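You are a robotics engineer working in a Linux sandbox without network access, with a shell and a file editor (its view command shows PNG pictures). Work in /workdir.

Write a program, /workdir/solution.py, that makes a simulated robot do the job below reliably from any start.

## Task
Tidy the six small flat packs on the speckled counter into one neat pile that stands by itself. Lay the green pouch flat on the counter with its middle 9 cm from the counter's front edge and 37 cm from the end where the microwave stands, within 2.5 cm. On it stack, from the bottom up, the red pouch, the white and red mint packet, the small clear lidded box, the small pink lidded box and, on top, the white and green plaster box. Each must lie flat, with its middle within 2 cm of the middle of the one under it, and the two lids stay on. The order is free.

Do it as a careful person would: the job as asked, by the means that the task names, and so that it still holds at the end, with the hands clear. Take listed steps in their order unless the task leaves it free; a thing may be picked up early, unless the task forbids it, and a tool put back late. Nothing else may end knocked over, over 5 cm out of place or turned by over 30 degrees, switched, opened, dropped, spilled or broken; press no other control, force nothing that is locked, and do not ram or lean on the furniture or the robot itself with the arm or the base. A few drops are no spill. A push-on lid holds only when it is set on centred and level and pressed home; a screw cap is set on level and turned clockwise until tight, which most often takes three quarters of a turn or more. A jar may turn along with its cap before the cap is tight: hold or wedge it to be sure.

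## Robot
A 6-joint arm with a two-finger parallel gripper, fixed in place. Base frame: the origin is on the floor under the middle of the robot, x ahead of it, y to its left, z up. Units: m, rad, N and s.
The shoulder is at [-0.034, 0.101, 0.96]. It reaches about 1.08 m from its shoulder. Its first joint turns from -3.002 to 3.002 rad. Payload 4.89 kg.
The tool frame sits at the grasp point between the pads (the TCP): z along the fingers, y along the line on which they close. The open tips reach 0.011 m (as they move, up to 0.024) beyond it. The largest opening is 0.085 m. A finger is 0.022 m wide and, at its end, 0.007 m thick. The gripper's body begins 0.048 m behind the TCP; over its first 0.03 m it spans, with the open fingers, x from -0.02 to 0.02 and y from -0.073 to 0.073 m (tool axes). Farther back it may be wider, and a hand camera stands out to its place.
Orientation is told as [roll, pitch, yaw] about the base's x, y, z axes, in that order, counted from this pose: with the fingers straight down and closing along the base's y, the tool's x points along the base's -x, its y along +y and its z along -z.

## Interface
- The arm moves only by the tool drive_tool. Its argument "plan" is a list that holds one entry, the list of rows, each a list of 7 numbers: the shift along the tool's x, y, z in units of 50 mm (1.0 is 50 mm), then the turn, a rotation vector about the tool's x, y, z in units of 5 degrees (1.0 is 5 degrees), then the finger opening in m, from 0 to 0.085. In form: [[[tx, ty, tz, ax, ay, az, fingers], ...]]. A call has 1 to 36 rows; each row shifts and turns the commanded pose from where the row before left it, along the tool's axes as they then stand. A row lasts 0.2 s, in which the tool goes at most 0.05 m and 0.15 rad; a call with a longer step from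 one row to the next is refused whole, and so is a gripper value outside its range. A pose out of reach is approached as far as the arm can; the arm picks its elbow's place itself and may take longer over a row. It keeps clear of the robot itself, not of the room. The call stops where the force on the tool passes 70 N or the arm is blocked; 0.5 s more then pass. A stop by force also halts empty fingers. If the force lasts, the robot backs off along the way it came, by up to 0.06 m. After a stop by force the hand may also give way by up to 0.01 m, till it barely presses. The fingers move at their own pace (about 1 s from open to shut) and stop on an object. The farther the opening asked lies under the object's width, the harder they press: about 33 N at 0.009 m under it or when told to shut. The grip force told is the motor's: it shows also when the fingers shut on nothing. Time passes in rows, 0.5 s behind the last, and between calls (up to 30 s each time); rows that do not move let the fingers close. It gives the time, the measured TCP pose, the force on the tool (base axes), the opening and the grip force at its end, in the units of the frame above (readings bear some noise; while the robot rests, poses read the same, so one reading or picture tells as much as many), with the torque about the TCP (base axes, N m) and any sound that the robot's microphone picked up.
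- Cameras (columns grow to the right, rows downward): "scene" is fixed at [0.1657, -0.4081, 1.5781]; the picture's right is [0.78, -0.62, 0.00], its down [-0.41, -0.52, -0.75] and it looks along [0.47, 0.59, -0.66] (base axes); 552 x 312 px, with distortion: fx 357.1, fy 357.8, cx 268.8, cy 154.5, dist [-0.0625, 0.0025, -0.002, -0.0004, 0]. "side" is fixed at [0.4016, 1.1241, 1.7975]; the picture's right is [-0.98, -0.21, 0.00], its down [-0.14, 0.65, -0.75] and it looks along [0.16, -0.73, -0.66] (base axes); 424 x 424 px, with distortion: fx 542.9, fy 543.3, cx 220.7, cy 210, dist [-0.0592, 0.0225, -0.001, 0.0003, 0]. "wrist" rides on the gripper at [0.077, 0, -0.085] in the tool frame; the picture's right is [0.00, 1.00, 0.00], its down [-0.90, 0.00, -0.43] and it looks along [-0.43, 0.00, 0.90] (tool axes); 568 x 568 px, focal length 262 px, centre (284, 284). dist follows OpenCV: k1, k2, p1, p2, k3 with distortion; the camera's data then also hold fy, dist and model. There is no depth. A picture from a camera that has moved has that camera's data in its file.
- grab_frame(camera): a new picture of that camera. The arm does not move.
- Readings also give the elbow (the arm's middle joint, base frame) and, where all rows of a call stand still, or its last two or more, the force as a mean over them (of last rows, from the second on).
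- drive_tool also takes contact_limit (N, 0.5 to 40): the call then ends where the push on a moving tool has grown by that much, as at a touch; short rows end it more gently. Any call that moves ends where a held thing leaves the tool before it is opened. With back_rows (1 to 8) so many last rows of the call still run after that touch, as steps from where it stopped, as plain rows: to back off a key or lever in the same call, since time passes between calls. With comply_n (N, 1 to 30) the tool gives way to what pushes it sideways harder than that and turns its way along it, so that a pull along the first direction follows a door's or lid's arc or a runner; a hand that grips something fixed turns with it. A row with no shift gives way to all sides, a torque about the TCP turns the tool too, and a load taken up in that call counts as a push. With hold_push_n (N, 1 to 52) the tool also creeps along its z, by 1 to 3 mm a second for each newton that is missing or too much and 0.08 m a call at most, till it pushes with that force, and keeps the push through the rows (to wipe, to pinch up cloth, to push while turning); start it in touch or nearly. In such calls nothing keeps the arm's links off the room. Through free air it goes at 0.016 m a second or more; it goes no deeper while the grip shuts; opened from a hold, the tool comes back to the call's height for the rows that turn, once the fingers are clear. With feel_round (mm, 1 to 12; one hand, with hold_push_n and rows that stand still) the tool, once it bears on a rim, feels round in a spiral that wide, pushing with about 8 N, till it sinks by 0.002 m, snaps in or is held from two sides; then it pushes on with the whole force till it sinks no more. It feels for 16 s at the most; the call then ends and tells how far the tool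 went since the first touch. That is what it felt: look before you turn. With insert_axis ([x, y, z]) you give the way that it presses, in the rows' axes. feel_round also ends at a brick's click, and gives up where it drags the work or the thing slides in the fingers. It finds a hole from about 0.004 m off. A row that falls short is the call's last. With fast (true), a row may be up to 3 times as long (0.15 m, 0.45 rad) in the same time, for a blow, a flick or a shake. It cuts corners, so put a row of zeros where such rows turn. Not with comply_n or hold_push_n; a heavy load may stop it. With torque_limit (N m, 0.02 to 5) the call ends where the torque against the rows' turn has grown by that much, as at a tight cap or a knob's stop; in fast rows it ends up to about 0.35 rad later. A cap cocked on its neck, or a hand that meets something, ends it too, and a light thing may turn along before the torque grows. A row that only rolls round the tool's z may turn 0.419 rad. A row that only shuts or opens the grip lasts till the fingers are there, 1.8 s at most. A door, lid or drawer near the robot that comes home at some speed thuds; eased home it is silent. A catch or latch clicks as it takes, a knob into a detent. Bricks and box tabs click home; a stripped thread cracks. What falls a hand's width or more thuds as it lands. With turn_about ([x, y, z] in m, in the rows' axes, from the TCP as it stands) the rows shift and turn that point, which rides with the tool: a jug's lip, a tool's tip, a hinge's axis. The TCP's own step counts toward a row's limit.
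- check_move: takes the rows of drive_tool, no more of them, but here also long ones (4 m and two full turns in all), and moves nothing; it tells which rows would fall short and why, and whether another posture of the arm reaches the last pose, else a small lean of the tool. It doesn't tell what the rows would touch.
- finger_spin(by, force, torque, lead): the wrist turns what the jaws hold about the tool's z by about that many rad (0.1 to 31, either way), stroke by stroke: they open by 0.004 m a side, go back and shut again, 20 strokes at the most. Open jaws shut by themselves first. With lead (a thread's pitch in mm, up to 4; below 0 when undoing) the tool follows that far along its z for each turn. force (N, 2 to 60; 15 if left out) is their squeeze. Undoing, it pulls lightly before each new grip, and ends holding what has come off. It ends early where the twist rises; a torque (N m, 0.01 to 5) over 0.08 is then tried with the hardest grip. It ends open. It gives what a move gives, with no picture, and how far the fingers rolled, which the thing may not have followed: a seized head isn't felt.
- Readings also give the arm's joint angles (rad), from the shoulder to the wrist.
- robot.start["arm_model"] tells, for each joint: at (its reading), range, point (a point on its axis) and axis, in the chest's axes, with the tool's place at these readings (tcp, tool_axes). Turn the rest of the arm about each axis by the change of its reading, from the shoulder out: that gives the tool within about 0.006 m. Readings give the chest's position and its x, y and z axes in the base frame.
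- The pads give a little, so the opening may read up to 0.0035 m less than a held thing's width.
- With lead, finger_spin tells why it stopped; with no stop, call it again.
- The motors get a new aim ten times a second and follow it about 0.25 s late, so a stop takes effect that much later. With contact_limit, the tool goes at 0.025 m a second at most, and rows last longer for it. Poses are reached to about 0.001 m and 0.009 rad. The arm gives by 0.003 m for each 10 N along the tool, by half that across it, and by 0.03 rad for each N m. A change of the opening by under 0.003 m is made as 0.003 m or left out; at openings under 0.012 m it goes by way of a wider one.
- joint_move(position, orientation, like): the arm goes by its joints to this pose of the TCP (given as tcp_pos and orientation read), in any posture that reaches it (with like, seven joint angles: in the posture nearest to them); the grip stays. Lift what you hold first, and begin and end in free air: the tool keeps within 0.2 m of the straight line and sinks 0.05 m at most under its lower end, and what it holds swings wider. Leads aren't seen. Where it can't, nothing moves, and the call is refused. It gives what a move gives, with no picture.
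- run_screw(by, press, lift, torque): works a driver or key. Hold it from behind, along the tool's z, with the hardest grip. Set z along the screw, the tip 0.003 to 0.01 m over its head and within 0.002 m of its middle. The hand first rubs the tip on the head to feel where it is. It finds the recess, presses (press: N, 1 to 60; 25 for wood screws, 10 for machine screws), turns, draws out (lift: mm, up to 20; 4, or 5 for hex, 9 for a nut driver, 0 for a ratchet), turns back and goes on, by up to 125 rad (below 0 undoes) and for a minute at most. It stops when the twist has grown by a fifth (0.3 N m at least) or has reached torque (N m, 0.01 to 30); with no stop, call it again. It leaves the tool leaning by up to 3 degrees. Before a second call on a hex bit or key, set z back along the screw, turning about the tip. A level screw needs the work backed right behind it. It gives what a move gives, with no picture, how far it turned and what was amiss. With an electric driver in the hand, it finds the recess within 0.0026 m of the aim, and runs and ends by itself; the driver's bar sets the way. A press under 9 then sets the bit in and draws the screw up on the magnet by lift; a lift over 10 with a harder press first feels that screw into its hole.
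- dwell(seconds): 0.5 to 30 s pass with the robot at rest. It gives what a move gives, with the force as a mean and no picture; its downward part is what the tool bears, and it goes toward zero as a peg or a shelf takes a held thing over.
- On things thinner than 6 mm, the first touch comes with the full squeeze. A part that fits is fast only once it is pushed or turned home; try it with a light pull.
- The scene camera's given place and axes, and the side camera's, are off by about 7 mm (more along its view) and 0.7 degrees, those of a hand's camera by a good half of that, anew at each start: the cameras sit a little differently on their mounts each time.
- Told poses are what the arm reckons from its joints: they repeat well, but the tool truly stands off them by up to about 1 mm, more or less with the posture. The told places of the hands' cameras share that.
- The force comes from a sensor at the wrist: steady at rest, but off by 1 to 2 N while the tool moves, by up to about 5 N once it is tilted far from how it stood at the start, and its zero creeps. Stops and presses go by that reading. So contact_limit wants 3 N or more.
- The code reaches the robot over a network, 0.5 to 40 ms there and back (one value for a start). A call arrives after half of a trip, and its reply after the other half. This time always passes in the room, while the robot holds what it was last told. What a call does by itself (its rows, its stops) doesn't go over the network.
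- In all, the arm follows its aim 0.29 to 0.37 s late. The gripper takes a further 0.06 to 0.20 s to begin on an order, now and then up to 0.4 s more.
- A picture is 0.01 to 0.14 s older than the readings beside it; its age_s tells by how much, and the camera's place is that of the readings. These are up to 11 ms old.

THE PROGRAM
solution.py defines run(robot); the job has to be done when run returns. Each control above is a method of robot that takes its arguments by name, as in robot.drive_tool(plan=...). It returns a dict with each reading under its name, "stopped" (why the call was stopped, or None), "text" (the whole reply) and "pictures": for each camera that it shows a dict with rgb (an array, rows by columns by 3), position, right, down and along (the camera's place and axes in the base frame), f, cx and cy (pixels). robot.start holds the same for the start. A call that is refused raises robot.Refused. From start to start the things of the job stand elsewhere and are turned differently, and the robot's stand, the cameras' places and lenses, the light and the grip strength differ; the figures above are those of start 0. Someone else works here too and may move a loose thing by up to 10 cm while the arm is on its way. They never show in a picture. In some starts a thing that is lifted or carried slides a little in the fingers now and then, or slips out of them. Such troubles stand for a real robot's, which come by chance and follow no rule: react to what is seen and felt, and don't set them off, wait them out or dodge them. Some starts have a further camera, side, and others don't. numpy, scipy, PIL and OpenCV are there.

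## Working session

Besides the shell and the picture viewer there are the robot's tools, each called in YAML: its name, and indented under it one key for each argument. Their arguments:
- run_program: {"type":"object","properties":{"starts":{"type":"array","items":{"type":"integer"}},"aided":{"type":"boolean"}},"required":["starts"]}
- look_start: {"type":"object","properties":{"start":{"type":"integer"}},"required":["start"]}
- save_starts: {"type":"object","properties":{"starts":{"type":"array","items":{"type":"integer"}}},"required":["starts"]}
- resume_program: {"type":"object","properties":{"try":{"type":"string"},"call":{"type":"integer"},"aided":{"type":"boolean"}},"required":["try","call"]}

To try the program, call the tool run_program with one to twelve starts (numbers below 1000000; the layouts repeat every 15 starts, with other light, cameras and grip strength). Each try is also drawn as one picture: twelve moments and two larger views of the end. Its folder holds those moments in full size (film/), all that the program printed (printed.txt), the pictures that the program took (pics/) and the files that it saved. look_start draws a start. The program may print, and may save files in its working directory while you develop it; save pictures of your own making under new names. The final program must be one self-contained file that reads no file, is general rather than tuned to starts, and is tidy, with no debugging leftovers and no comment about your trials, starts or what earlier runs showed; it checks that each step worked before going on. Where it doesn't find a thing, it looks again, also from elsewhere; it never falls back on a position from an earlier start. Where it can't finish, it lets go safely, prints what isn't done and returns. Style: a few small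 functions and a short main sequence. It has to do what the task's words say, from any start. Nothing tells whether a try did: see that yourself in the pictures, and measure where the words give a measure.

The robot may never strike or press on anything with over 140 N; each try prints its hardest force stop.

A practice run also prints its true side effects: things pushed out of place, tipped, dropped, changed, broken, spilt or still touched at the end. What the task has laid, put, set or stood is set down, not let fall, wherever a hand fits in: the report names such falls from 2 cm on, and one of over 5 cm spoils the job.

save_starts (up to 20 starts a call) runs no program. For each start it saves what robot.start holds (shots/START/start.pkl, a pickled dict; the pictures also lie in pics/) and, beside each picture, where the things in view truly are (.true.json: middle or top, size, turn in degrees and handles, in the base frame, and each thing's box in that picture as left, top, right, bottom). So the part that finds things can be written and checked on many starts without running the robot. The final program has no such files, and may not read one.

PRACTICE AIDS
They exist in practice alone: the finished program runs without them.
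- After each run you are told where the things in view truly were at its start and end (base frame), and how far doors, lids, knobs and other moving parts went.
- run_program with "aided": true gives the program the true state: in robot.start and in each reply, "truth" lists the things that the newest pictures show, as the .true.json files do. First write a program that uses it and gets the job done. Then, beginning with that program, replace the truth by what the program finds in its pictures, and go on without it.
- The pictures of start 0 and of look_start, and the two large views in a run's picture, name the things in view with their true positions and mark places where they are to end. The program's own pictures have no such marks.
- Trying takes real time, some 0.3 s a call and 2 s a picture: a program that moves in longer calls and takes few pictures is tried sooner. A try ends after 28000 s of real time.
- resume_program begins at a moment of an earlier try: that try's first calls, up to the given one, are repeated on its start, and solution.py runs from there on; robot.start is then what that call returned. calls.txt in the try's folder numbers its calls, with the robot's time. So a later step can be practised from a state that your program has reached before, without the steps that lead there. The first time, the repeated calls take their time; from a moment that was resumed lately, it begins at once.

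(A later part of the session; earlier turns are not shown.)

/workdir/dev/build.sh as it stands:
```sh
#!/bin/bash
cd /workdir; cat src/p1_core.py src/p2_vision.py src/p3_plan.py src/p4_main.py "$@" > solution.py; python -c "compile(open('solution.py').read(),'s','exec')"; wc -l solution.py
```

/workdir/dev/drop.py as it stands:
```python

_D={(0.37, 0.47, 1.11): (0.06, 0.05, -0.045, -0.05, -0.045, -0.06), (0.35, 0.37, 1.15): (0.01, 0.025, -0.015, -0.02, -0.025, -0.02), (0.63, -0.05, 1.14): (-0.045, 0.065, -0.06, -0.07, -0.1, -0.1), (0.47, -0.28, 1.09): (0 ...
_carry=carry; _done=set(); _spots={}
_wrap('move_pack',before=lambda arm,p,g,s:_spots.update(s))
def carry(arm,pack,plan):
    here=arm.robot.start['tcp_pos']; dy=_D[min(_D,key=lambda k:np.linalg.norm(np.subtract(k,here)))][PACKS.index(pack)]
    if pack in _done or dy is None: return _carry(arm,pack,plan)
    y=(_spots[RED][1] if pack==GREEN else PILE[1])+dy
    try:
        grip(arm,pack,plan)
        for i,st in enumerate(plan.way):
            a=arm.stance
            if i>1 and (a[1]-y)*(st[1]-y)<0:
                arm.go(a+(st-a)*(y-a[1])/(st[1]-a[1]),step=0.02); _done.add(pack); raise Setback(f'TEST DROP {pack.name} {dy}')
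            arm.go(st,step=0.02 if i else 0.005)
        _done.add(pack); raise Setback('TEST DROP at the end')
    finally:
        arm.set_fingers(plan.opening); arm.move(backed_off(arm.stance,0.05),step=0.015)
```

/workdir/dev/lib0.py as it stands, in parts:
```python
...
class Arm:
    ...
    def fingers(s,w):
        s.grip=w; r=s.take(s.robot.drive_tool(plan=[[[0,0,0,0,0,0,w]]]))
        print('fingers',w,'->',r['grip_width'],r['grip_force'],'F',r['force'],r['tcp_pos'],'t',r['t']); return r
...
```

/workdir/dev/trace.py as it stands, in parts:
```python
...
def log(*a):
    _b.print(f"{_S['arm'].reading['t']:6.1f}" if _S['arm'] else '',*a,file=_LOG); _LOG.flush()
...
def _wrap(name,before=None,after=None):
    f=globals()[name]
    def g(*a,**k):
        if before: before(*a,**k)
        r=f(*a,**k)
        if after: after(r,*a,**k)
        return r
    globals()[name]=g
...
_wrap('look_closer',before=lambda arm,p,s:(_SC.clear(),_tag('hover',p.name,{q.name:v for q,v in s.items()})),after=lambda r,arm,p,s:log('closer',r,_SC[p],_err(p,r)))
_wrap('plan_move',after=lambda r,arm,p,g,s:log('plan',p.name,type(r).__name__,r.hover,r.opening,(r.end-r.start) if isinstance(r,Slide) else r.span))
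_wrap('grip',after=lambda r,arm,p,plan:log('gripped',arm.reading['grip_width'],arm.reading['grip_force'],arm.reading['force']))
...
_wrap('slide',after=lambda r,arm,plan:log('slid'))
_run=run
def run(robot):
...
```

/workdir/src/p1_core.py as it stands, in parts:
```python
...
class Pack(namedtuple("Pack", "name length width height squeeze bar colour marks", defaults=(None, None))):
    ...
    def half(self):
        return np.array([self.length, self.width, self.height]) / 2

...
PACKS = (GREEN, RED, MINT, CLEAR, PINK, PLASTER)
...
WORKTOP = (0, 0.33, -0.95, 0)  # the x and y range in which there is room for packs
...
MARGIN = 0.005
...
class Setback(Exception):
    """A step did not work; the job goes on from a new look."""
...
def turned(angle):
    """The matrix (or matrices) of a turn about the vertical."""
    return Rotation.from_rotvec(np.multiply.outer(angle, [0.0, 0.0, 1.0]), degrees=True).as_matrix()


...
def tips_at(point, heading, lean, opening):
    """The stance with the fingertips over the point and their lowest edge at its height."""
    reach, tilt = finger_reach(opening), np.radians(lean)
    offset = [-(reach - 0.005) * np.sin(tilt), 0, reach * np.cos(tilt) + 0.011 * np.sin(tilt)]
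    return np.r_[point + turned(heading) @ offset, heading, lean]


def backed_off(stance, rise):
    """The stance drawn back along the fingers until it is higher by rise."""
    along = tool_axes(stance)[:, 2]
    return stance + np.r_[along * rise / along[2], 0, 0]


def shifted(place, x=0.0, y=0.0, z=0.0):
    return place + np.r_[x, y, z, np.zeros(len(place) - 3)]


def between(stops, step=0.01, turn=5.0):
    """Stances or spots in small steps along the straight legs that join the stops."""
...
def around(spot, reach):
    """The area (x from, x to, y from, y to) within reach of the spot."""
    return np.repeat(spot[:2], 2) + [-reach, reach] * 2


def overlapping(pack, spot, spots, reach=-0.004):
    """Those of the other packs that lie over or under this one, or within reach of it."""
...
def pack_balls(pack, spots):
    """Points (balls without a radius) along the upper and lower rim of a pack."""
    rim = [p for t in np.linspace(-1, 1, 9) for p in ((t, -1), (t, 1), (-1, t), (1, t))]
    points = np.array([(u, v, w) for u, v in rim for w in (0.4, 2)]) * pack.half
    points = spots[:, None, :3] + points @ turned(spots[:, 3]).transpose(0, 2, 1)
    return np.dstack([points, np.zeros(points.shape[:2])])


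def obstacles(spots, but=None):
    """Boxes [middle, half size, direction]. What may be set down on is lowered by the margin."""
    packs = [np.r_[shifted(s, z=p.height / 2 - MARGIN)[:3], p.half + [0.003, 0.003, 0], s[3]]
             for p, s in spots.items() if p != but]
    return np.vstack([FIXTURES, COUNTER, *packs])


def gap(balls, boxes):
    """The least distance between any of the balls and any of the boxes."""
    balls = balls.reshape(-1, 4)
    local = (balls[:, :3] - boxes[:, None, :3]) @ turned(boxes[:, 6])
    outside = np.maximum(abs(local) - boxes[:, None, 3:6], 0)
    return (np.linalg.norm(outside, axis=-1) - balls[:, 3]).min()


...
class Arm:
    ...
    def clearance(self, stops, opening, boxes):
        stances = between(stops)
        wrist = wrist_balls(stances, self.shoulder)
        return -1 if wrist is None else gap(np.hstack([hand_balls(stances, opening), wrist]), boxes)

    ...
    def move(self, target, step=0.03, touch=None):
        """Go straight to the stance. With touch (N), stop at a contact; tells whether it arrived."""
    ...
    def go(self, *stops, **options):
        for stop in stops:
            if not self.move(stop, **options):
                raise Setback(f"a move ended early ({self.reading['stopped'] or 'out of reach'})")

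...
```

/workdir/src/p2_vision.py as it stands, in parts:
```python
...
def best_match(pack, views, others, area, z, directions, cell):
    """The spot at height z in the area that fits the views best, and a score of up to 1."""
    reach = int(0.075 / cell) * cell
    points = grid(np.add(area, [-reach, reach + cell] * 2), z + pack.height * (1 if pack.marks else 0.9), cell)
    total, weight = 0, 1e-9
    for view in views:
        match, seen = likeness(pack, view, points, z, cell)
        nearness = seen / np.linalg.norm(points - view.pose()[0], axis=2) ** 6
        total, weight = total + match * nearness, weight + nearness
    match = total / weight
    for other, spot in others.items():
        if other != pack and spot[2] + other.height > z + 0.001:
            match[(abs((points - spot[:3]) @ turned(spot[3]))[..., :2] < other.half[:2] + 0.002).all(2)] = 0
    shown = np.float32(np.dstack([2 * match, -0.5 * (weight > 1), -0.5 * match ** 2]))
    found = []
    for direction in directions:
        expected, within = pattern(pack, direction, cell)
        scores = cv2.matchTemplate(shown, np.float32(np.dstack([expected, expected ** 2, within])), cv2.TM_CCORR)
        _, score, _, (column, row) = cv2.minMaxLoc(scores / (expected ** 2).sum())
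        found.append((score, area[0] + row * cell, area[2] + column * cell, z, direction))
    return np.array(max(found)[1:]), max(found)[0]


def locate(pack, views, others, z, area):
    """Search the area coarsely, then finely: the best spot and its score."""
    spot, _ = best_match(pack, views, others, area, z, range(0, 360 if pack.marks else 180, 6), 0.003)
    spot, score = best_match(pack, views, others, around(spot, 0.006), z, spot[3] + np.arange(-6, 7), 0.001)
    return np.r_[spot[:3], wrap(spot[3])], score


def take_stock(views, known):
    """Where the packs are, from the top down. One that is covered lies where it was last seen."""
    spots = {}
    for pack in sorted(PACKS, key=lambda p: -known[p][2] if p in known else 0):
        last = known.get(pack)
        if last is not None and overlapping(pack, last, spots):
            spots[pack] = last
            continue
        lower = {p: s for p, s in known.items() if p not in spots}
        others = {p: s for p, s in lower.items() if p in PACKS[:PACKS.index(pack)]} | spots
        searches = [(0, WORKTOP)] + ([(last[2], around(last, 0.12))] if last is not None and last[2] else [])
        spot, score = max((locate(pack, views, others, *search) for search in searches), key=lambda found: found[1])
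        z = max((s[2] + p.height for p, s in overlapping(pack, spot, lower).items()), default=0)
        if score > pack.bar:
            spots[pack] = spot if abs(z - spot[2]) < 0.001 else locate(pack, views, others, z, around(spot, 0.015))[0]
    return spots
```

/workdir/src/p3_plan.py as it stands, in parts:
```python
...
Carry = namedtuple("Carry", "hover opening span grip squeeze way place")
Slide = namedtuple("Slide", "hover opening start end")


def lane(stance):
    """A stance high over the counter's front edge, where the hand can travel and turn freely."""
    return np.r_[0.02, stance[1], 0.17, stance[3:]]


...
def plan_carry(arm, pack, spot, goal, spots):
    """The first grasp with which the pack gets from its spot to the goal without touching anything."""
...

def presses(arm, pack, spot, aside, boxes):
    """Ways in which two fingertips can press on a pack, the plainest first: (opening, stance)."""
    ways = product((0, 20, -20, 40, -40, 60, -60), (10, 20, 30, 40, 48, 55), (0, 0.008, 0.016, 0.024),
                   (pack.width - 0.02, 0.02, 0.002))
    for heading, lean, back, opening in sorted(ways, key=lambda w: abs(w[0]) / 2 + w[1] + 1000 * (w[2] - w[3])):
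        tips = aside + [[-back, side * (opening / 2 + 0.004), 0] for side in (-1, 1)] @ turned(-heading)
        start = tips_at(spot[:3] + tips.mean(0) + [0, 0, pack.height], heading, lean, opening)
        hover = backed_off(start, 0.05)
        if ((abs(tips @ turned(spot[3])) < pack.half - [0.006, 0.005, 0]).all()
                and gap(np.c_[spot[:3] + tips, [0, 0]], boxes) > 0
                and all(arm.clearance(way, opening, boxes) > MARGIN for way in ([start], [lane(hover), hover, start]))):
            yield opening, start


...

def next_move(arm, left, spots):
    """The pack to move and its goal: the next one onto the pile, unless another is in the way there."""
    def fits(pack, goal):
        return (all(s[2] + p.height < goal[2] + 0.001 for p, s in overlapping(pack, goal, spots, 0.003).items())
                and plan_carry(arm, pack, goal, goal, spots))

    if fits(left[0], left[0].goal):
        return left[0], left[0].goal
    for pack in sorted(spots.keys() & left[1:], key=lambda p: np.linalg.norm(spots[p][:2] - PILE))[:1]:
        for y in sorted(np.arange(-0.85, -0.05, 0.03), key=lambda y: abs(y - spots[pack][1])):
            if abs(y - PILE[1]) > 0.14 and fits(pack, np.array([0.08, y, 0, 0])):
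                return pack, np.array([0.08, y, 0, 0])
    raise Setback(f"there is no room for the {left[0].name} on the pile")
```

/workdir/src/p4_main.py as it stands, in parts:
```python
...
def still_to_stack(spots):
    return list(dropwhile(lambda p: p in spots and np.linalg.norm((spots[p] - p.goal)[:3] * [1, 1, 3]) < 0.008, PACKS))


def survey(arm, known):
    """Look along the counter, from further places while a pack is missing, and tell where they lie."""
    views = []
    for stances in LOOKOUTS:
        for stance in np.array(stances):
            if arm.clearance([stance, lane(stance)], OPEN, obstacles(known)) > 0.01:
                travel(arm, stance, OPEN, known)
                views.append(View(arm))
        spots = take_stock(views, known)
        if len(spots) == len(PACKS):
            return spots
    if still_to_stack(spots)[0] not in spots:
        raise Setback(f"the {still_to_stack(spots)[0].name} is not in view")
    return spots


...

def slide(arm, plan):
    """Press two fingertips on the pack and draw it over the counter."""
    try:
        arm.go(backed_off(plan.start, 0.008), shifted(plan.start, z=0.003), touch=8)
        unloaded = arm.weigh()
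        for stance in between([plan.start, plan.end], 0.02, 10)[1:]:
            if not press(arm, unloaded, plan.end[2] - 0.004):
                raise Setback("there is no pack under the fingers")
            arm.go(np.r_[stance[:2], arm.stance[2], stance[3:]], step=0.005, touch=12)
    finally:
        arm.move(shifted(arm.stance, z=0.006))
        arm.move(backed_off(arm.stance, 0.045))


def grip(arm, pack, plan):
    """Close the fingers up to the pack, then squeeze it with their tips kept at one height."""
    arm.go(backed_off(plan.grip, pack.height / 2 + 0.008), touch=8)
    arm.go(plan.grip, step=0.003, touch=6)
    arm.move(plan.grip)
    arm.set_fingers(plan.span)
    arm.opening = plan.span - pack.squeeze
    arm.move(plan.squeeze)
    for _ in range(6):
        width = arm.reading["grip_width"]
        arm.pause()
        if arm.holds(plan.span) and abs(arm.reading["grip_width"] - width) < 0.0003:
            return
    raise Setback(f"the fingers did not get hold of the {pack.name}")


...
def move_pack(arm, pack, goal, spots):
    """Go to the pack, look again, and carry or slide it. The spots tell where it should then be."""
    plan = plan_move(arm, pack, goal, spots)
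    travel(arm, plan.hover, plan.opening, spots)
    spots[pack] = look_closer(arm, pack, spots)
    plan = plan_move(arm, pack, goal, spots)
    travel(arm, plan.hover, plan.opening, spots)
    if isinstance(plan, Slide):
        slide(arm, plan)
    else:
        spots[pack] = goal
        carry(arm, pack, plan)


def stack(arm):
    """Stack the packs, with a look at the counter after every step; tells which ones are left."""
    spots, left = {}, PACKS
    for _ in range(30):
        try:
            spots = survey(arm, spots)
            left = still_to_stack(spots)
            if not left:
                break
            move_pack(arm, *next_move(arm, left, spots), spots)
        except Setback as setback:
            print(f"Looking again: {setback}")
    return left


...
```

```bash
cd /workdir && cat dev/h.py dev/data.py; cat dev/t15.py; cat dev/plantest.py; ls runs/015_start31; head -5 runs/015_start31/calls.txt
```

```text
import sys,time; sys.path.insert(0,'/workdir/dev')
from data import *
exec(open('/workdir/src/p1_core.py').read()+open('/workdir/src/p2_vision.py').read())
np.set_printoptions(precision=3,suppress=True,linewidth=200)
BY={p.name:p for p in PACKS}
class FakeRobot:
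    start={'orientation':[0,0,0]}
    def grab_frame(self,camera): return {'pictures':{'wrist':self.pic}}
def fake_arm():
    a=Arm(FakeRobot()); a.set_fingers=lambda o:None; return a
def view(arm,s):
    if s['rgb'].ndim<3: s=dict(s,rgb=cv2.imdecode(s['rgb'],1))
    arm.robot.pic=s; arm.opening=s['opening']; v=View(arm); v.shot=s; return v
def rgb(c): return np.uint8(np.clip(np.exp(c)-8,0,255))[:,:,::-1].copy()
import glob,pickle,cv2,numpy as np,sys
sys.path.insert(0,'/workdir/dev')
from sheet import sheet
RUNS=sorted(glob.glob('/workdir/runs/01[12]_start*'),key=lambda p:int(p.split('start')[1]))
def shots(run,decode=True):
    S=pickle.load(open(run+'/shots.pkl','rb'))
    if int(run.split('/')[-1][:3])<=12:
        for s in S:
            s['origin']=s['origin']-[0.012,0,0]; s['stance'][0]+=0.012; s['truth']={k:v+[0.012,0,0,0] for k,v in s['truth'].items()}
    if decode:
        for s in S: s['rgb']=cv2.imdecode(s['rgb'],1)
    return S
from t7 import *
_loc=locate; SC=[]
def locate2(*a):
    r=_loc(*a); SC.append(r[1]); return r
import h; h.locate=locate2
for r in RUNS[int(sys.argv[1])::2]:
    if r not in M: continue
    t0=time.time(); S,arm,V,T=setup(r); line=r[-7:]; SC.clear()
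    found=take_stock(V,{}); dt=time.time()-t0
    for p,sc in zip(PACKS,SC):
        e=err(found[p],T[p.name]); line+=f" | {sc:.2f} {e[0]:5.1f}{e[1]:5.1f}{e[2]:4.0f}"
    line+=' || '+' '.join(f'{_loc(p,V,{**{q:found[q] for q in PACKS[:i]},p._replace(name=1):found[p]},0,WORKTOP)[1]:.2f}' for i,p in enumerate(PACKS)); print(line,round(dt,1),flush=True)
import json,pickle,glob,time,sys
exec(open('src/p1_core.py').read()+open('src/p3_plan.py').read())
np.set_printoptions(precision=3,suppress=True,linewidth=200)
def truth_spots(things,origin):
    out={}
    for t in things:
        if 'size' not in t or 'centre' not in t: continue
        c=np.array(t['centre'])-origin; n=t['name']
        pack={'kelp pouch':GREEN,'chilli pouch':RED,'mint packet':MINT,'plaster box':PLASTER}.get(n)
        if pack: out[pack]=np.r_[c[:2],max(0,round(c[2]-pack.height/2,3)),wrap(t['yaw']+90)]
        if n=='food box lid':
            pack=CLEAR if t['size'][0]>0.088 else PINK
            out[pack]=np.r_[c[:2],max(0,round(c[2]+0.004-pack.height,3)),wrap(t['yaw'])]
    return out
class R: pass
def load(s):
    r=R(); r.start=pickle.load(open(f'shots/{s}/start.pkl','rb'))
    things=[t for f in glob.glob(f'shots/{s}/pics/*.true.json') for t in json.load(open(f))['things']]
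    p=truth_spots(things,np.array([0,0,.85]))[PINK]
    arm=Arm(r); arm.origin=np.array([p[0]-0.082,p[1]+0.8,0.85])
    return arm,truth_spots(things,arm.origin)
if __name__=='__main__':
  for s in range(15):
    arm,spots=load(s); z=0; print('start',s,arm.origin)
    for pack in PACKS:
        goal=np.r_[PILE,z,0]; t=time.time()
        q,goal=next_move(arm,PACKS[PACKS.index(pack):],spots); assert q==pack; p=plan_move(arm,pack,goal,spots)
        if p is None or isinstance(p,Slide) or p.grip[4]>5 or p.way[0][2]-p.squeeze[2]>0.016: print('  ',pack.name,spots[pack],type(p).__name__,p and ((p.start,p.end-p.start) if isinstance(p,Slide) else (p.grip,p.span,round(p.way[0][2]-p.squeeze[2],3))),round(time.time()-t,2))
        spots[pack]=goal; z+=pack.height
calls.txt
film
film.png
pics
printed.txt
solution.py
1 1.5 s drive_tool
2 2.4 s drive_tool
3 2.4 s grab_frame
4 3.5 s drive_tool
5 4.3 s drive_tool
```

```bash
cd /workdir && python - <<'EOF'
import re
def sub(f,a,b):
    s=open(f).read(); assert s.count(a)==1,(f,a,s.count(a)); open(f,'w').write(s.replace(a,b))
f='src/p2_vision.py'
sub(f,'''    match = total / weight
    for other, spot in others.items():
        if other != pack and spot[2] + other.height > z + 0.001:
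            match[(abs((points - spot[:3]) @ turned(spot[3]))[..., :2] < other.half[:2] + 0.002).all(2)] = 0
    shown = np.float32(np.dstack([2 * match, -0.5 * (weight > 1), -0.5 * match ** 2]))
''','''    match, seen = total / weight, weight > 1
    for other, spot in others.items():
        if other != pack and spot[2] + other.height > z + 0.001:
            seen &= (abs((points - spot[:3]) @ turned(spot[3]))[..., :2] > other.half[:2] + 0.002).any(2)
    shown = np.float32(np.dstack([2 * match * seen, -0.5 * seen, -0.5 * match ** 2 * seen]))
''')
s=open(f).read(); i=s.index('def take_stock')
s=s[:i]+'''def take_stock(views, known):
    """Where the packs are, from the top down. One that is covered lies where it was last seen.

    The first one known was handled last, so it may have come down on any of the others.
    """
    found, spots = {}, {}
    for pack in [p for p in PACKS if p not in known] + list(known):
        lower = {p: s for p, s in known.items() if p != pack and p not in found}
        if pack in known and overlapping(pack, known[pack], found):
            found[pack] = known[pack]
            continue
        others = {p: s for p, s in lower.items() if PACKS.index(p) < PACKS.index(pack)} | found
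        beneath = overlapping(pack, known[pack], lower) if found and pack in known else lower
        searches = [(0, WORKTOP)] + [(s[2] + p.height, around(s, 0.08)) for p, s in beneath.items()]
        spot, score = max((locate(pack, views, others, *search) for search in searches), key=lambda fit: fit[1])
        if score > pack.bar:
            found[pack] = spot
    for pack, spot in reversed(found.items()):
        z = max((s[2] + p.height for p, s in overlapping(pack, spot, spots).items()), default=0)
        if abs(z - spot[2]) > 0.001:
            spot = locate(pack, views, found, z, around(spot, 0.02))[0]
        spots = {pack: spot} | spots
    return spots
'''
open(f,'w').write(s)
EOF
cat dev/t7.py; cat dev/t9.py | head -40
```

```text
from h import *
M=pickle.load(open('mounts.pkl','rb'))
def setup(r):
    S=shots(r,False); arm=fake_arm(); arm.origin=S[0]['origin'].copy(); arm.mount=M[r][0]
    V=[view(arm,s) for s in [s for s in S if s['tag'][0]=='survey'][:4]]
    c,ok=V[1].sample(grid((0.005,0.18,-0.6,-0.1),0,0.002)); arm.tint=np.median(blurred(chroma(c),1)[ok],0)
    T={}
    for v in V: T.update(v.shot['truth'])
    return S,arm,V,T
def err(spot,t):
    d=(spot-t)[:3]@turned(t[3]); return np.r_[d[:2]*1000,wrap(spot[3]-t[3])]
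if __name__=='__main__':
  for r in RUNS:
    if r not in M: continue
    t0=time.time(); S,arm,V,T=setup(r); line=r[-7:]
    found={}
    for p in (GREEN,RED,PINK,MINT,PLASTER,CLEAR):
        spot,sc=locate(p,V,found); found[p]=spot; e=err(spot,T[p.name]); line+=f" | {sc:.2f} {e[0]:5.1f}{e[1]:5.1f}{e[2]:4.0f}"
    line+=' || '+' '.join(f'{locate(p,V,{**found,p._replace(name=1):found[p]})[1]:.2f}' for p in found); print(line,round(time.time()-t0,1))
from t7 import *
kind=sys.argv[1]; res={p:[] for p in PACKS}
for r in RUNS:
    if r not in M: continue
    S,arm,V,T=setup(r); T={BY[k]:v for k,v in T.items()}
    if kind=='hover':
        pass
    for s in S:
        for k,v in s['truth'].items(): T[BY[k]]=v
        if s['tag'][0]!=kind: continue
        p=BY[s['tag'][1]]; t=T[p]; v=view(arm,s)
        spot,sc=locate(p,[v],T,t[2],np.repeat(t[:2],2)+[-0.11,0.11]*2); res[p].append(np.r_[sc,err(spot,t),s['stance'][4]])
for p,L in res.items():
    L=np.array(L); print(p.name,len(L),'mean',L.mean(0),'sd',L.std(0),'min',L.min(0),'max',L.max(0))
    if 0: pass
    else:
        for l in L:
            if l[0]<0.15 or abs(l[1:4]).max()>2.5: print('     ',l)
```

```bash
cd /workdir && python - <<'EOF'
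def sub(f,a,b):
    s=open(f).read(); assert s.count(a)==1,(f,a,s.count(a)); open(f,'w').write(s.replace(a,b))
f='src/p2_vision.py'
sub(f,'''    """Where the packs are, from the top down. One that is covered lies where it was last seen.

    The first one known was handled last, so it may have come down on any of the others.
    """''','''    """Where the packs are, listed from the bottom up. One that is covered lies where it was last seen.

    The last one known was handled last, so it may have come down on any of the others.
    """''')
sub(f,"+ list(known):","+ list(known)[::-1]:")
sub(f,"        spots = {pack: spot} | spots\n","        spots[pack] = spot\n")
f='src/p3_plan.py'
s=open(f).read(); i=s.index('def presses'); j=s.index('def next_move')
s=s[:i]+'''def can_stroke(arm, stances, opening, boxes):
    """Whether the hand can come down to the first stance, go through all of them and leave again."""
    hover, leave = backed_off(stances[0], 0.05), backed_off(stances[-1], 0.05)
    return all(arm.clearance(stops, opening, boxes) > MARGIN
               for stops in (stances, [lane(hover), hover, stances[0]], [stances[-1], leave, lane(leave)]))


def can_slide(pack, spot, end, boxes):
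    """Whether the pack stays on the counter on its way to the end, and gets no nearer to anything."""
    room = min(MARGIN, gap(pack_balls(pack, spot[None]), boxes) - 0.001)
    return (end[0] > min(0.055, spot[0] - 0.01) and end[1] < -0.04
            and gap(pack_balls(pack, between([spot, end])), boxes) > room)


def presses(arm, pack, spot, boxes):
    """Ways in which two fingertips can press on a pack, the plainest first: (opening, stance)."""
    ways = product((0, 20, -20, 40, -40, 60, -60), (10, 20, 30, 40, 48, 55), (0, 0.008, 0.016, 0.024),
                   (pack.width - 0.02, 0.02, 0.002))
    for heading, lean, back, opening in sorted(ways, key=lambda w: abs(w[0]) / 2 + w[1] + 1000 * (w[2] - w[3])):
        tips = [[-back, side * (opening / 2 + 0.004), 0] for side in (-1, 1)] @ turned(-heading)
        start = tips_at(spot[:3] + tips.mean(0) + [0, 0, pack.height], heading, lean, opening)
        on_pack = (abs(tips @ turned(spot[3])) < pack.half - [0.006, 0.005, 0]).all()
        if on_pack and can_stroke(arm, [start], opening, boxes):
            yield opening, start


def plan_slide(arm, pack, spot, goal, spots):
    """The shortest slide after which the pack can be carried, even if it lags behind the fingers."""
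    boxes = obstacles(spots, but=pack)
    starts = list(islice(presses(arm, pack, spot, boxes), 12))
    shifts = np.array(list(product(np.arange(-0.21, 0.07, 0.03), np.arange(-0.12, 0.13, 0.03), [0],
                                   (0, 25, -25, 50, -50))))
    for shift in shifts[np.argsort(np.hypot(shifts[:, 0], 1.5 * shifts[:, 1]) + abs(shifts[:, 3]) / 300)]:
        end = spot + shift
        if not (starts and end[0] < max(spot[0] + 0.001, 0.12) and can_slide(pack, spot, end, boxes)
                and all(plan_carry(arm, pack, at, goal, spots) for at in (spot + 0.7 * shift, end))):
            continue
        for opening, start in starts:
            stop = np.r_[end[:3] + turned(shift[3]) @ (start[:3] - spot[:3]), start[3] + shift[3], start[4]]
            if can_stroke(arm, [start, stop], opening, boxes):
                return Slide(backed_off(start, 0.05), opening, start, stop)
    return None


def plan_shove(arm, pack, spot, spots):
    """The shortest push on a pack's raised side that gets it off what it leans on."""
    flat, under = shifted(spot, z=-spot[2]), overlapping(pack, spot, spots)
    beside = obstacles({p: s for p, s in spots.items() if p not in under}, but=pack)
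    for length, side in product(np.arange(0.02, 0.12, 0.01), range(4)):
        ahead = turned(spot[3] + 90 * side)[:, 0]
        end = shifted(flat, *length * ahead)
        if overlapping(pack, end, under, 0.008) or not can_slide(pack, flat, end, beside):
            continue
        for rise, lean, heading in product(np.arange(0.002, pack.height / 2, 0.008), (5, 20, 35), (0, 30, -30, 60, -60)):
            rim = spot[:3] - (pack.half[side % 2] + 0.007) * ahead + [0, 0, rise]
            start, stop = (tips_at(rim + way * ahead, heading, lean, 0) for way in (-0.015 - pack.height / 2, length))
            if can_stroke(arm, [start, stop], 0, obstacles(spots, but=pack)):
                return Shove(backed_off(start, 0.05), 0, start, stop)
    return None


def lies_flat(pack, spot, spots):
    """Whether the pack lies on the counter, or with its middle on the highest pack under it."""
    return spot[2] == 0 or any(
        s[2] + p.height > spot[2] - 0.001 and (abs((spot - s)[:3] @ turned(s[3])) < p.half + pack.height / 4)[:2].all()
        for p, s in overlapping(pack, spot, spots).items())


def plan_move(arm, pack, goal, spots):
    """Carry the pack to the goal or, where the fingers cannot take it, bring it to where they can."""
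    spot = spots[pack]
    plan = ((lies_flat(pack, spot, spots) and plan_carry(arm, pack, spot, goal, spots))
            or (plan_shove(arm, pack, spot, spots) if spot[2] else plan_slide(arm, pack, spot, goal, spots)))
    if not plan:
        raise Setback(f"there is no way to take the {pack.name}")
    return plan


'''+s[j:]
s=s.replace('''Slide = namedtuple("Slide", "hover opening start end")
''','''Slide = namedtuple("Slide", "hover opening start end")
Shove = namedtuple("Shove", "hover opening start end")
''')
open(f,'w').write(s)
f='src/p4_main.py'
sub(f,'''    if still_to_stack(spots)[0] not in spots:
        raise Setback(f"the {still_to_stack(spots)[0].name} is not in view")
''','''    for pack in list(known)[-1:] + still_to_stack(spots)[:1]:
        if pack not in spots:
            raise Setback(f"the {pack.name} is not in view")
''')
sub(f,'''def grip(arm''','''def shove(arm, plan):
    """Push the pack sideways with shut fingers."""
    try:
        arm.go(plan.start, plan.end, step=0.005, touch=8)
    finally:
        arm.move(backed_off(arm.stance, 0.05))


def grip(arm''')
sub(f,'''    """Go to the pack, look again, and carry or slide it. The spots tell where it should then be."""
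''','''    """Go to the pack, look again, and move it. The spots then list it last, where it should be."""
    spots[pack] = spots.pop(pack)
''')
sub(f,'''        slide(arm, plan)
    else:''','''        slide(arm, plan)
    elif isinstance(plan, Shove):
        shove(arm, plan)
    else:''')
sub('dev/trace.py',"isinstance(r,Slide) else r.span","not isinstance(r,Carry) else r.span")
sub('dev/trace.py',"_run=run","_wrap('shove',after=lambda r,arm,plan:log('shoved'))\n_run=run")
EOF
python dev/plantest.py 2>&1 | tail -50; cd dev; (python t15.py 0 > /tmp/a0 & python t15.py 1 > /tmp/a1; wait); cat /tmp/a0 /tmp/a1
```

```text
start 0 [0.538 0.6   0.85 ]
   green pouch [  0.123  -0.088   0.    -90.   ] Slide (array([ 0.12 , -0.088,  0.028,  0.   , 10.   ]), array([-0.03,  0.  ,  0.  ,  0.  ,  0.  ])) 0.08
   red pouch [  0.115  -0.243   0.    -90.   ] Slide (array([ 0.112, -0.243,  0.028,  0.   , 10.   ]), array([-0.03,  0.  ,  0.  ,  0.  ,  0.  ])) 0.08
start 1 [0.588 0.6   0.85 ]
   red pouch [  0.12   -0.248   0.    -90.   ] Slide (array([ 0.117, -0.248,  0.028,  0.   , 10.   ]), array([-0.03,  0.  ,  0.  ,  0.  ,  0.  ])) 0.08
   mint packet [ 0.153 -0.486  0.     0.   ] Slide (array([ 0.144, -0.486,  0.033,  0.   , 30.   ]), array([-0.03,  0.  ,  0.  ,  0.  ,  0.  ])) 0.17
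   plaster box [  0.243  -0.721   0.    -25.   ] Slide (array([ 0.204, -0.721,  0.04 ,  0.   , 55.   ]), array([-0.03,  0.03,  0.  ,  0.  ,  0.  ])) 0.24
start 2 [0.538 0.6   0.85 ]
   mint packet [ 0.104 -0.586  0.     0.   ] Slide (array([ 0.101, -0.586,  0.032,  0.   , 10.   ]), array([0.  , 0.03, 0.  , 0.  , 0.  ])) 0.06
   clear box [ 0.082 -0.67   0.     0.   ] Carry (array([ 0.081, -0.67 ,  0.035,  0.   ,  5.   ]), 0.078, np.float64(0.026)) 0.01
   pink box [ 0.082 -0.8    0.     0.   ] Carry (array([ 0.081, -0.8  ,  0.031,  0.   ,  5.   ]), 0.073, np.float64(0.026)) 0.01
   plaster box [ 0.133 -0.469  0.     3.   ] Slide (array([ 0.127, -0.471,  0.043, 20.   , 20.   ]), array([ 0.  , -0.03,  0.  ,  0.  ,  0.  ])) 0.13
start 3 [0.538 0.55  0.85 ]
   green pouch [  0.121  -0.091   0.    -90.   ] Slide (array([ 0.118, -0.091,  0.028,  0.   , 10.   ]), array([-0.03,  0.  ,  0.  ,  0.  ,  0.  ])) 0.07
   mint packet [ 0.059 -0.575  0.     0.   ] Slide (array([ 0.056, -0.575,  0.032,  0.   , 10.   ]), array([0.  , 0.03, 0.  , 0.  , 0.  ])) 0.06
start 4 [0.638 0.6   0.85 ]
start 5 [0.638 0.55  0.85 ]
   mint packet [ 0.188 -0.713  0.     0.   ] Carry (array([ 0.176, -0.713,  0.022,  0.   , 15.   ]), 0.06, np.float64(0.044)) 0.02
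   plaster box [ 0.239 -0.603  0.    63.   ] Slide (array([ 0.236, -0.603,  0.042,  0.   , 10.   ]), array([-0.03,  0.  ,  0.  ,  0.  ,  0.  ])) 0.1
start 6 [0.538 0.6   0.85 ]
   plaster box [  0.241  -0.716   0.    -28.   ] Slide (array([  0.216,  -0.695,   0.044, -40.   ,  30.   ]), array([-0.03,  0.03,  0.  ,  0.  ,  0.  ])) 0.23
start 7 [0.588 0.6   0.85 ]
   green pouch [  0.139  -0.055   0.    -90.   ] Slide (array([ 0.136, -0.055,  0.028,  0.   , 10.   ]), array([-0.06,  0.  ,  0.  ,  0.  ,  0.  ])) 0.11
   red pouch [  0.126  -0.249   0.    -90.   ] Slide (array([ 0.123, -0.249,  0.028,  0.   , 10.   ]), array([-0.03,  0.  ,  0.  ,  0.  ,  0.  ])) 0.07
   plaster box [  0.22   -0.722   0.    -17.   ] Slide (array([  0.209,  -0.718,   0.042, -20.   ,  40.   ]), array([-0.03,  0.  ,  0.  ,  0.  ,  0.  ])) 0.14
start 8 [0.588 0.6   0.85 ]
   green pouch [  0.119  -0.053   0.    -90.   ] Slide (array([ 0.116, -0.053,  0.028,  0.   , 10.   ]), array([-0.03,  0.  ,  0.  ,  0.  ,  0.  ])) 0.08
   plaster box [  0.24   -0.609   0.    -11.   ] Slide (array([ 0.234, -0.609,  0.043,  0.   , 20.   ]), array([-0.03,  0.  ,  0.  ,  0.  ,  0.  ])) 0.83
start 9 [0.588 0.6   0.85 ]
   red pouch [  0.128  -0.207   0.    -90.   ] Slide (array([ 0.125, -0.207,  0.028,  0.   , 10.   ]), array([-0.03,  0.  ,  0.  ,  0.  ,  0.  ])) 0.07
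start 10 [0.388 0.8   0.85 ]
   green pouch [  0.092  -0.08    0.    -90.   ] Slide (array([ 0.089, -0.08 ,  0.028,  0.   , 10.   ]), array([-0.03,  0.  ,  0.  ,  0.  ,  0.  ])) 0.07
   red pouch [  0.127  -0.21    0.    -90.   ] Slide (array([ 0.122, -0.21 ,  0.029,  0.   , 20.   ]), array([-0.03,  0.  ,  0.  ,  0.  ,  0.  ])) 0.08
   plaster box [ 0.262 -0.563  0.    62.   ] Slide (array([ 0.244, -0.57 ,  0.042, 20.   , 40.   ]), array([-0.06, -0.03,  0.  ,  0.  ,  0.  ])) 0.71
start 11 [0.588 0.6   0.85 ]
   plaster box [ 0.217 -0.576  0.    16.   ] Carry (array([ 0.211, -0.578,  0.025, 16.   , 25.   ]), 0.06, np.float64(0.015)) 0.02
start 12 [0.588 0.6   0.85 ]
   green pouch [  0.162  -0.047   0.    -90.   ] Slide (array([ 0.157, -0.047,  0.029,  0.   , 20.   ]), array([-0.09,  0.  ,  0.  ,  0.  ,  0.  ])) 0.16
   red pouch [  0.128  -0.203   0.    -90.   ] Slide (array([ 0.125, -0.203,  0.028,  0.   , 10.   ]), array([-0.03,  0.  ,  0.  ,  0.  ,  0.  ])) 0.07
start 13 [0.588 0.55  0.85 ]
   plaster box [  0.241  -0.571   0.    -90.   ] Slide (array([ 0.233, -0.578,  0.042, 40.   , 10.   ]), array([-0.03,  0.  ,  0.  ,  0.  ,  0.  ])) 0.13
start 14 [0.588 0.55  0.85 ]
   red pouch [  0.142  -0.247   0.    -90.   ] Slide (array([ 0.139, -0.247,  0.028,  0.   , 10.   ]), array([-0.06,  0.  ,  0.  ,  0.  ,  0.  ])) 0.11
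   plaster box [  0.207  -0.793   0.    -33.   ] Slide (array([ 0.193, -0.793,  0.043,  0.   , 20.   ]), array([-0.03,  0.  ,  0.  ,  0.  ,  0.  ])) 0.11
_start0 | 0.82   1.0 -1.0   0 | 0.98  -0.0 -1.0   0 | 1.01   0.0  0.0   1 | 0.64   0.0  0.0   0 | 0.98   1.0 -1.0   0 | 0.79   0.7 -0.7   1 || 0.00 0.13 0.03 0.32 0.02 0.00 10.3
_start3 | 0.85  -0.0 -1.0   0 | 0.94  -1.0 -1.0   0 | 0.99   1.0  1.0  -1 | 0.61   1.0  1.0   1 | 0.99   1.0  0.0   0 | 0.76  -0.0  0.0   1 || 0.00 0.10 0.03 0.28 0.02 0.00 10.4
_start5 | 0.79   2.0 -2.0   0 | 0.97  -0.0 -2.0   0 | 0.66  -1.0  0.0   1 | 0.65  -1.0  0.0  -1 | 0.99  -0.0  0.0   0 | 0.72  -0.0  2.2   1 || 0.00 0.00 0.00 0.25 0.02 0.00 10.0
_start9 | 0.76   2.0 -2.0   0 | 0.96  -0.0 -1.0   0 | 1.04   0.0  0.0  -1 | 0.63  -1.0  0.0   0 | 0.98   0.0  0.0   0 | 0.80  -0.0  1.0   1 || 0.00 0.13 0.02 0.26 0.02 0.00 10.0
start11 | 0.76   2.0 -2.0   0 | 0.97  -0.0 -2.0   0 | 0.92  -1.0  0.0  -1 | 0.63  -1.0  1.0   0 | 0.99  -1.0  1.0   0 | 0.63  -0.7  1.2   1 || 0.00 0.08 0.00 0.20 0.01 -0.00 10.2
start13 | 0.74   1.0 -2.0   0 | 0.93  -0.0 -1.0   0 | 0.98   1.0  0.0  -1 | 0.64   0.0  0.0   0 | 0.99   0.0  0.0   0 | 0.88  -0.0  0.0   1 || 0.00 0.13 0.01 0.28 0.01 0.00 10.4
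start16 | 0.87  -0.0 -2.0   0 | 0.97  -1.0 -1.0   0 | 0.81   0.0  1.0  -1 | 0.63   0.0  1.0   0 | 0.98   1.0  1.0   0 | 0.72  -0.4  0.9   1 || 0.00 0.00 0.02 0.31 0.02 0.00 10.7
_start2 | 0.74  -0.0 -2.0   0 | 0.93  -0.0 -2.0   0 | 1.01  -1.0  0.0  -1 | 0.62  -1.0  1.0   1 | 0.98   0.0  0.0   0 | 0.93  -1.1 -0.9   1 || -0.00 0.00 0.00 0.32 0.02 0.00 10.2
_start4 | 0.67   1.0 -0.0   0 | 0.95  -0.0 -0.0   0 | 0.85   1.0  1.0   1 | 0.64  -0.0  1.0   0 | 0.98  -0.0  0.0   0 | 0.76  -0.0  0.0   1 || 0.00 0.11 0.03 0.25 0.01 0.00 10.3
_start6 | 0.81   2.0 -1.0   0 | 0.97  -0.0 -1.0   0 | 0.88   0.0  0.0  -1 | 0.64   0.0  0.0   0 | 0.95   0.0  1.0   0 | 0.23  -0.9 -0.5   0 || 0.00 0.00 0.01 0.29 0.01 0.00 9.9
_start8 | 0.63   2.0 -1.0   0 | 0.89  -0.0 -1.0   0 | 1.08   0.0  0.0   1 | 0.65   1.0  0.0   1 | 0.98   1.0 -1.0   0 | 0.55   1.0  0.2   0 || 0.00 0.15 0.01 0.25 0.02 0.00 10.0
start10 | 0.76   1.0 -2.0   0 | 0.97  -1.0 -2.0   0 | 0.92  -0.0  0.0   1 | 0.70   0.0  0.0   1 | 0.99   0.0  0.0   0 | 0.75   0.0  0.0   1 || 0.00 0.00 0.01 0.28 0.01 0.00 10.3
start12 | 0.63   2.0 -3.0  -1 | 0.96  -1.0 -1.0   0 | 0.66   1.0  1.0   1 | 0.65   1.0  1.0   0 | 0.99   1.0  0.0   0 | 0.89   1.4 -0.2   1 || 0.00 0.08 0.02 0.29 0.02 0.00 10.5
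start14 | 0.78   1.0 -2.0   0 | 0.97  -0.0 -2.0   0 | 0.87   0.0  1.0   1 | 0.63  -1.0  0.0   0 | 0.98  -1.0  0.0   0 | 0.84  -1.4  0.3   1 || -0.00 0.11 0.04 0.29 0.01 0.00 10.5
```

```bash
cd /workdir && sed -i 's/for _ in range(30):/for _ in range(40):/' src/p4_main.py && dev/build.sh dev/trace.py dev/drop.py
```

```text
966 solution.py
```

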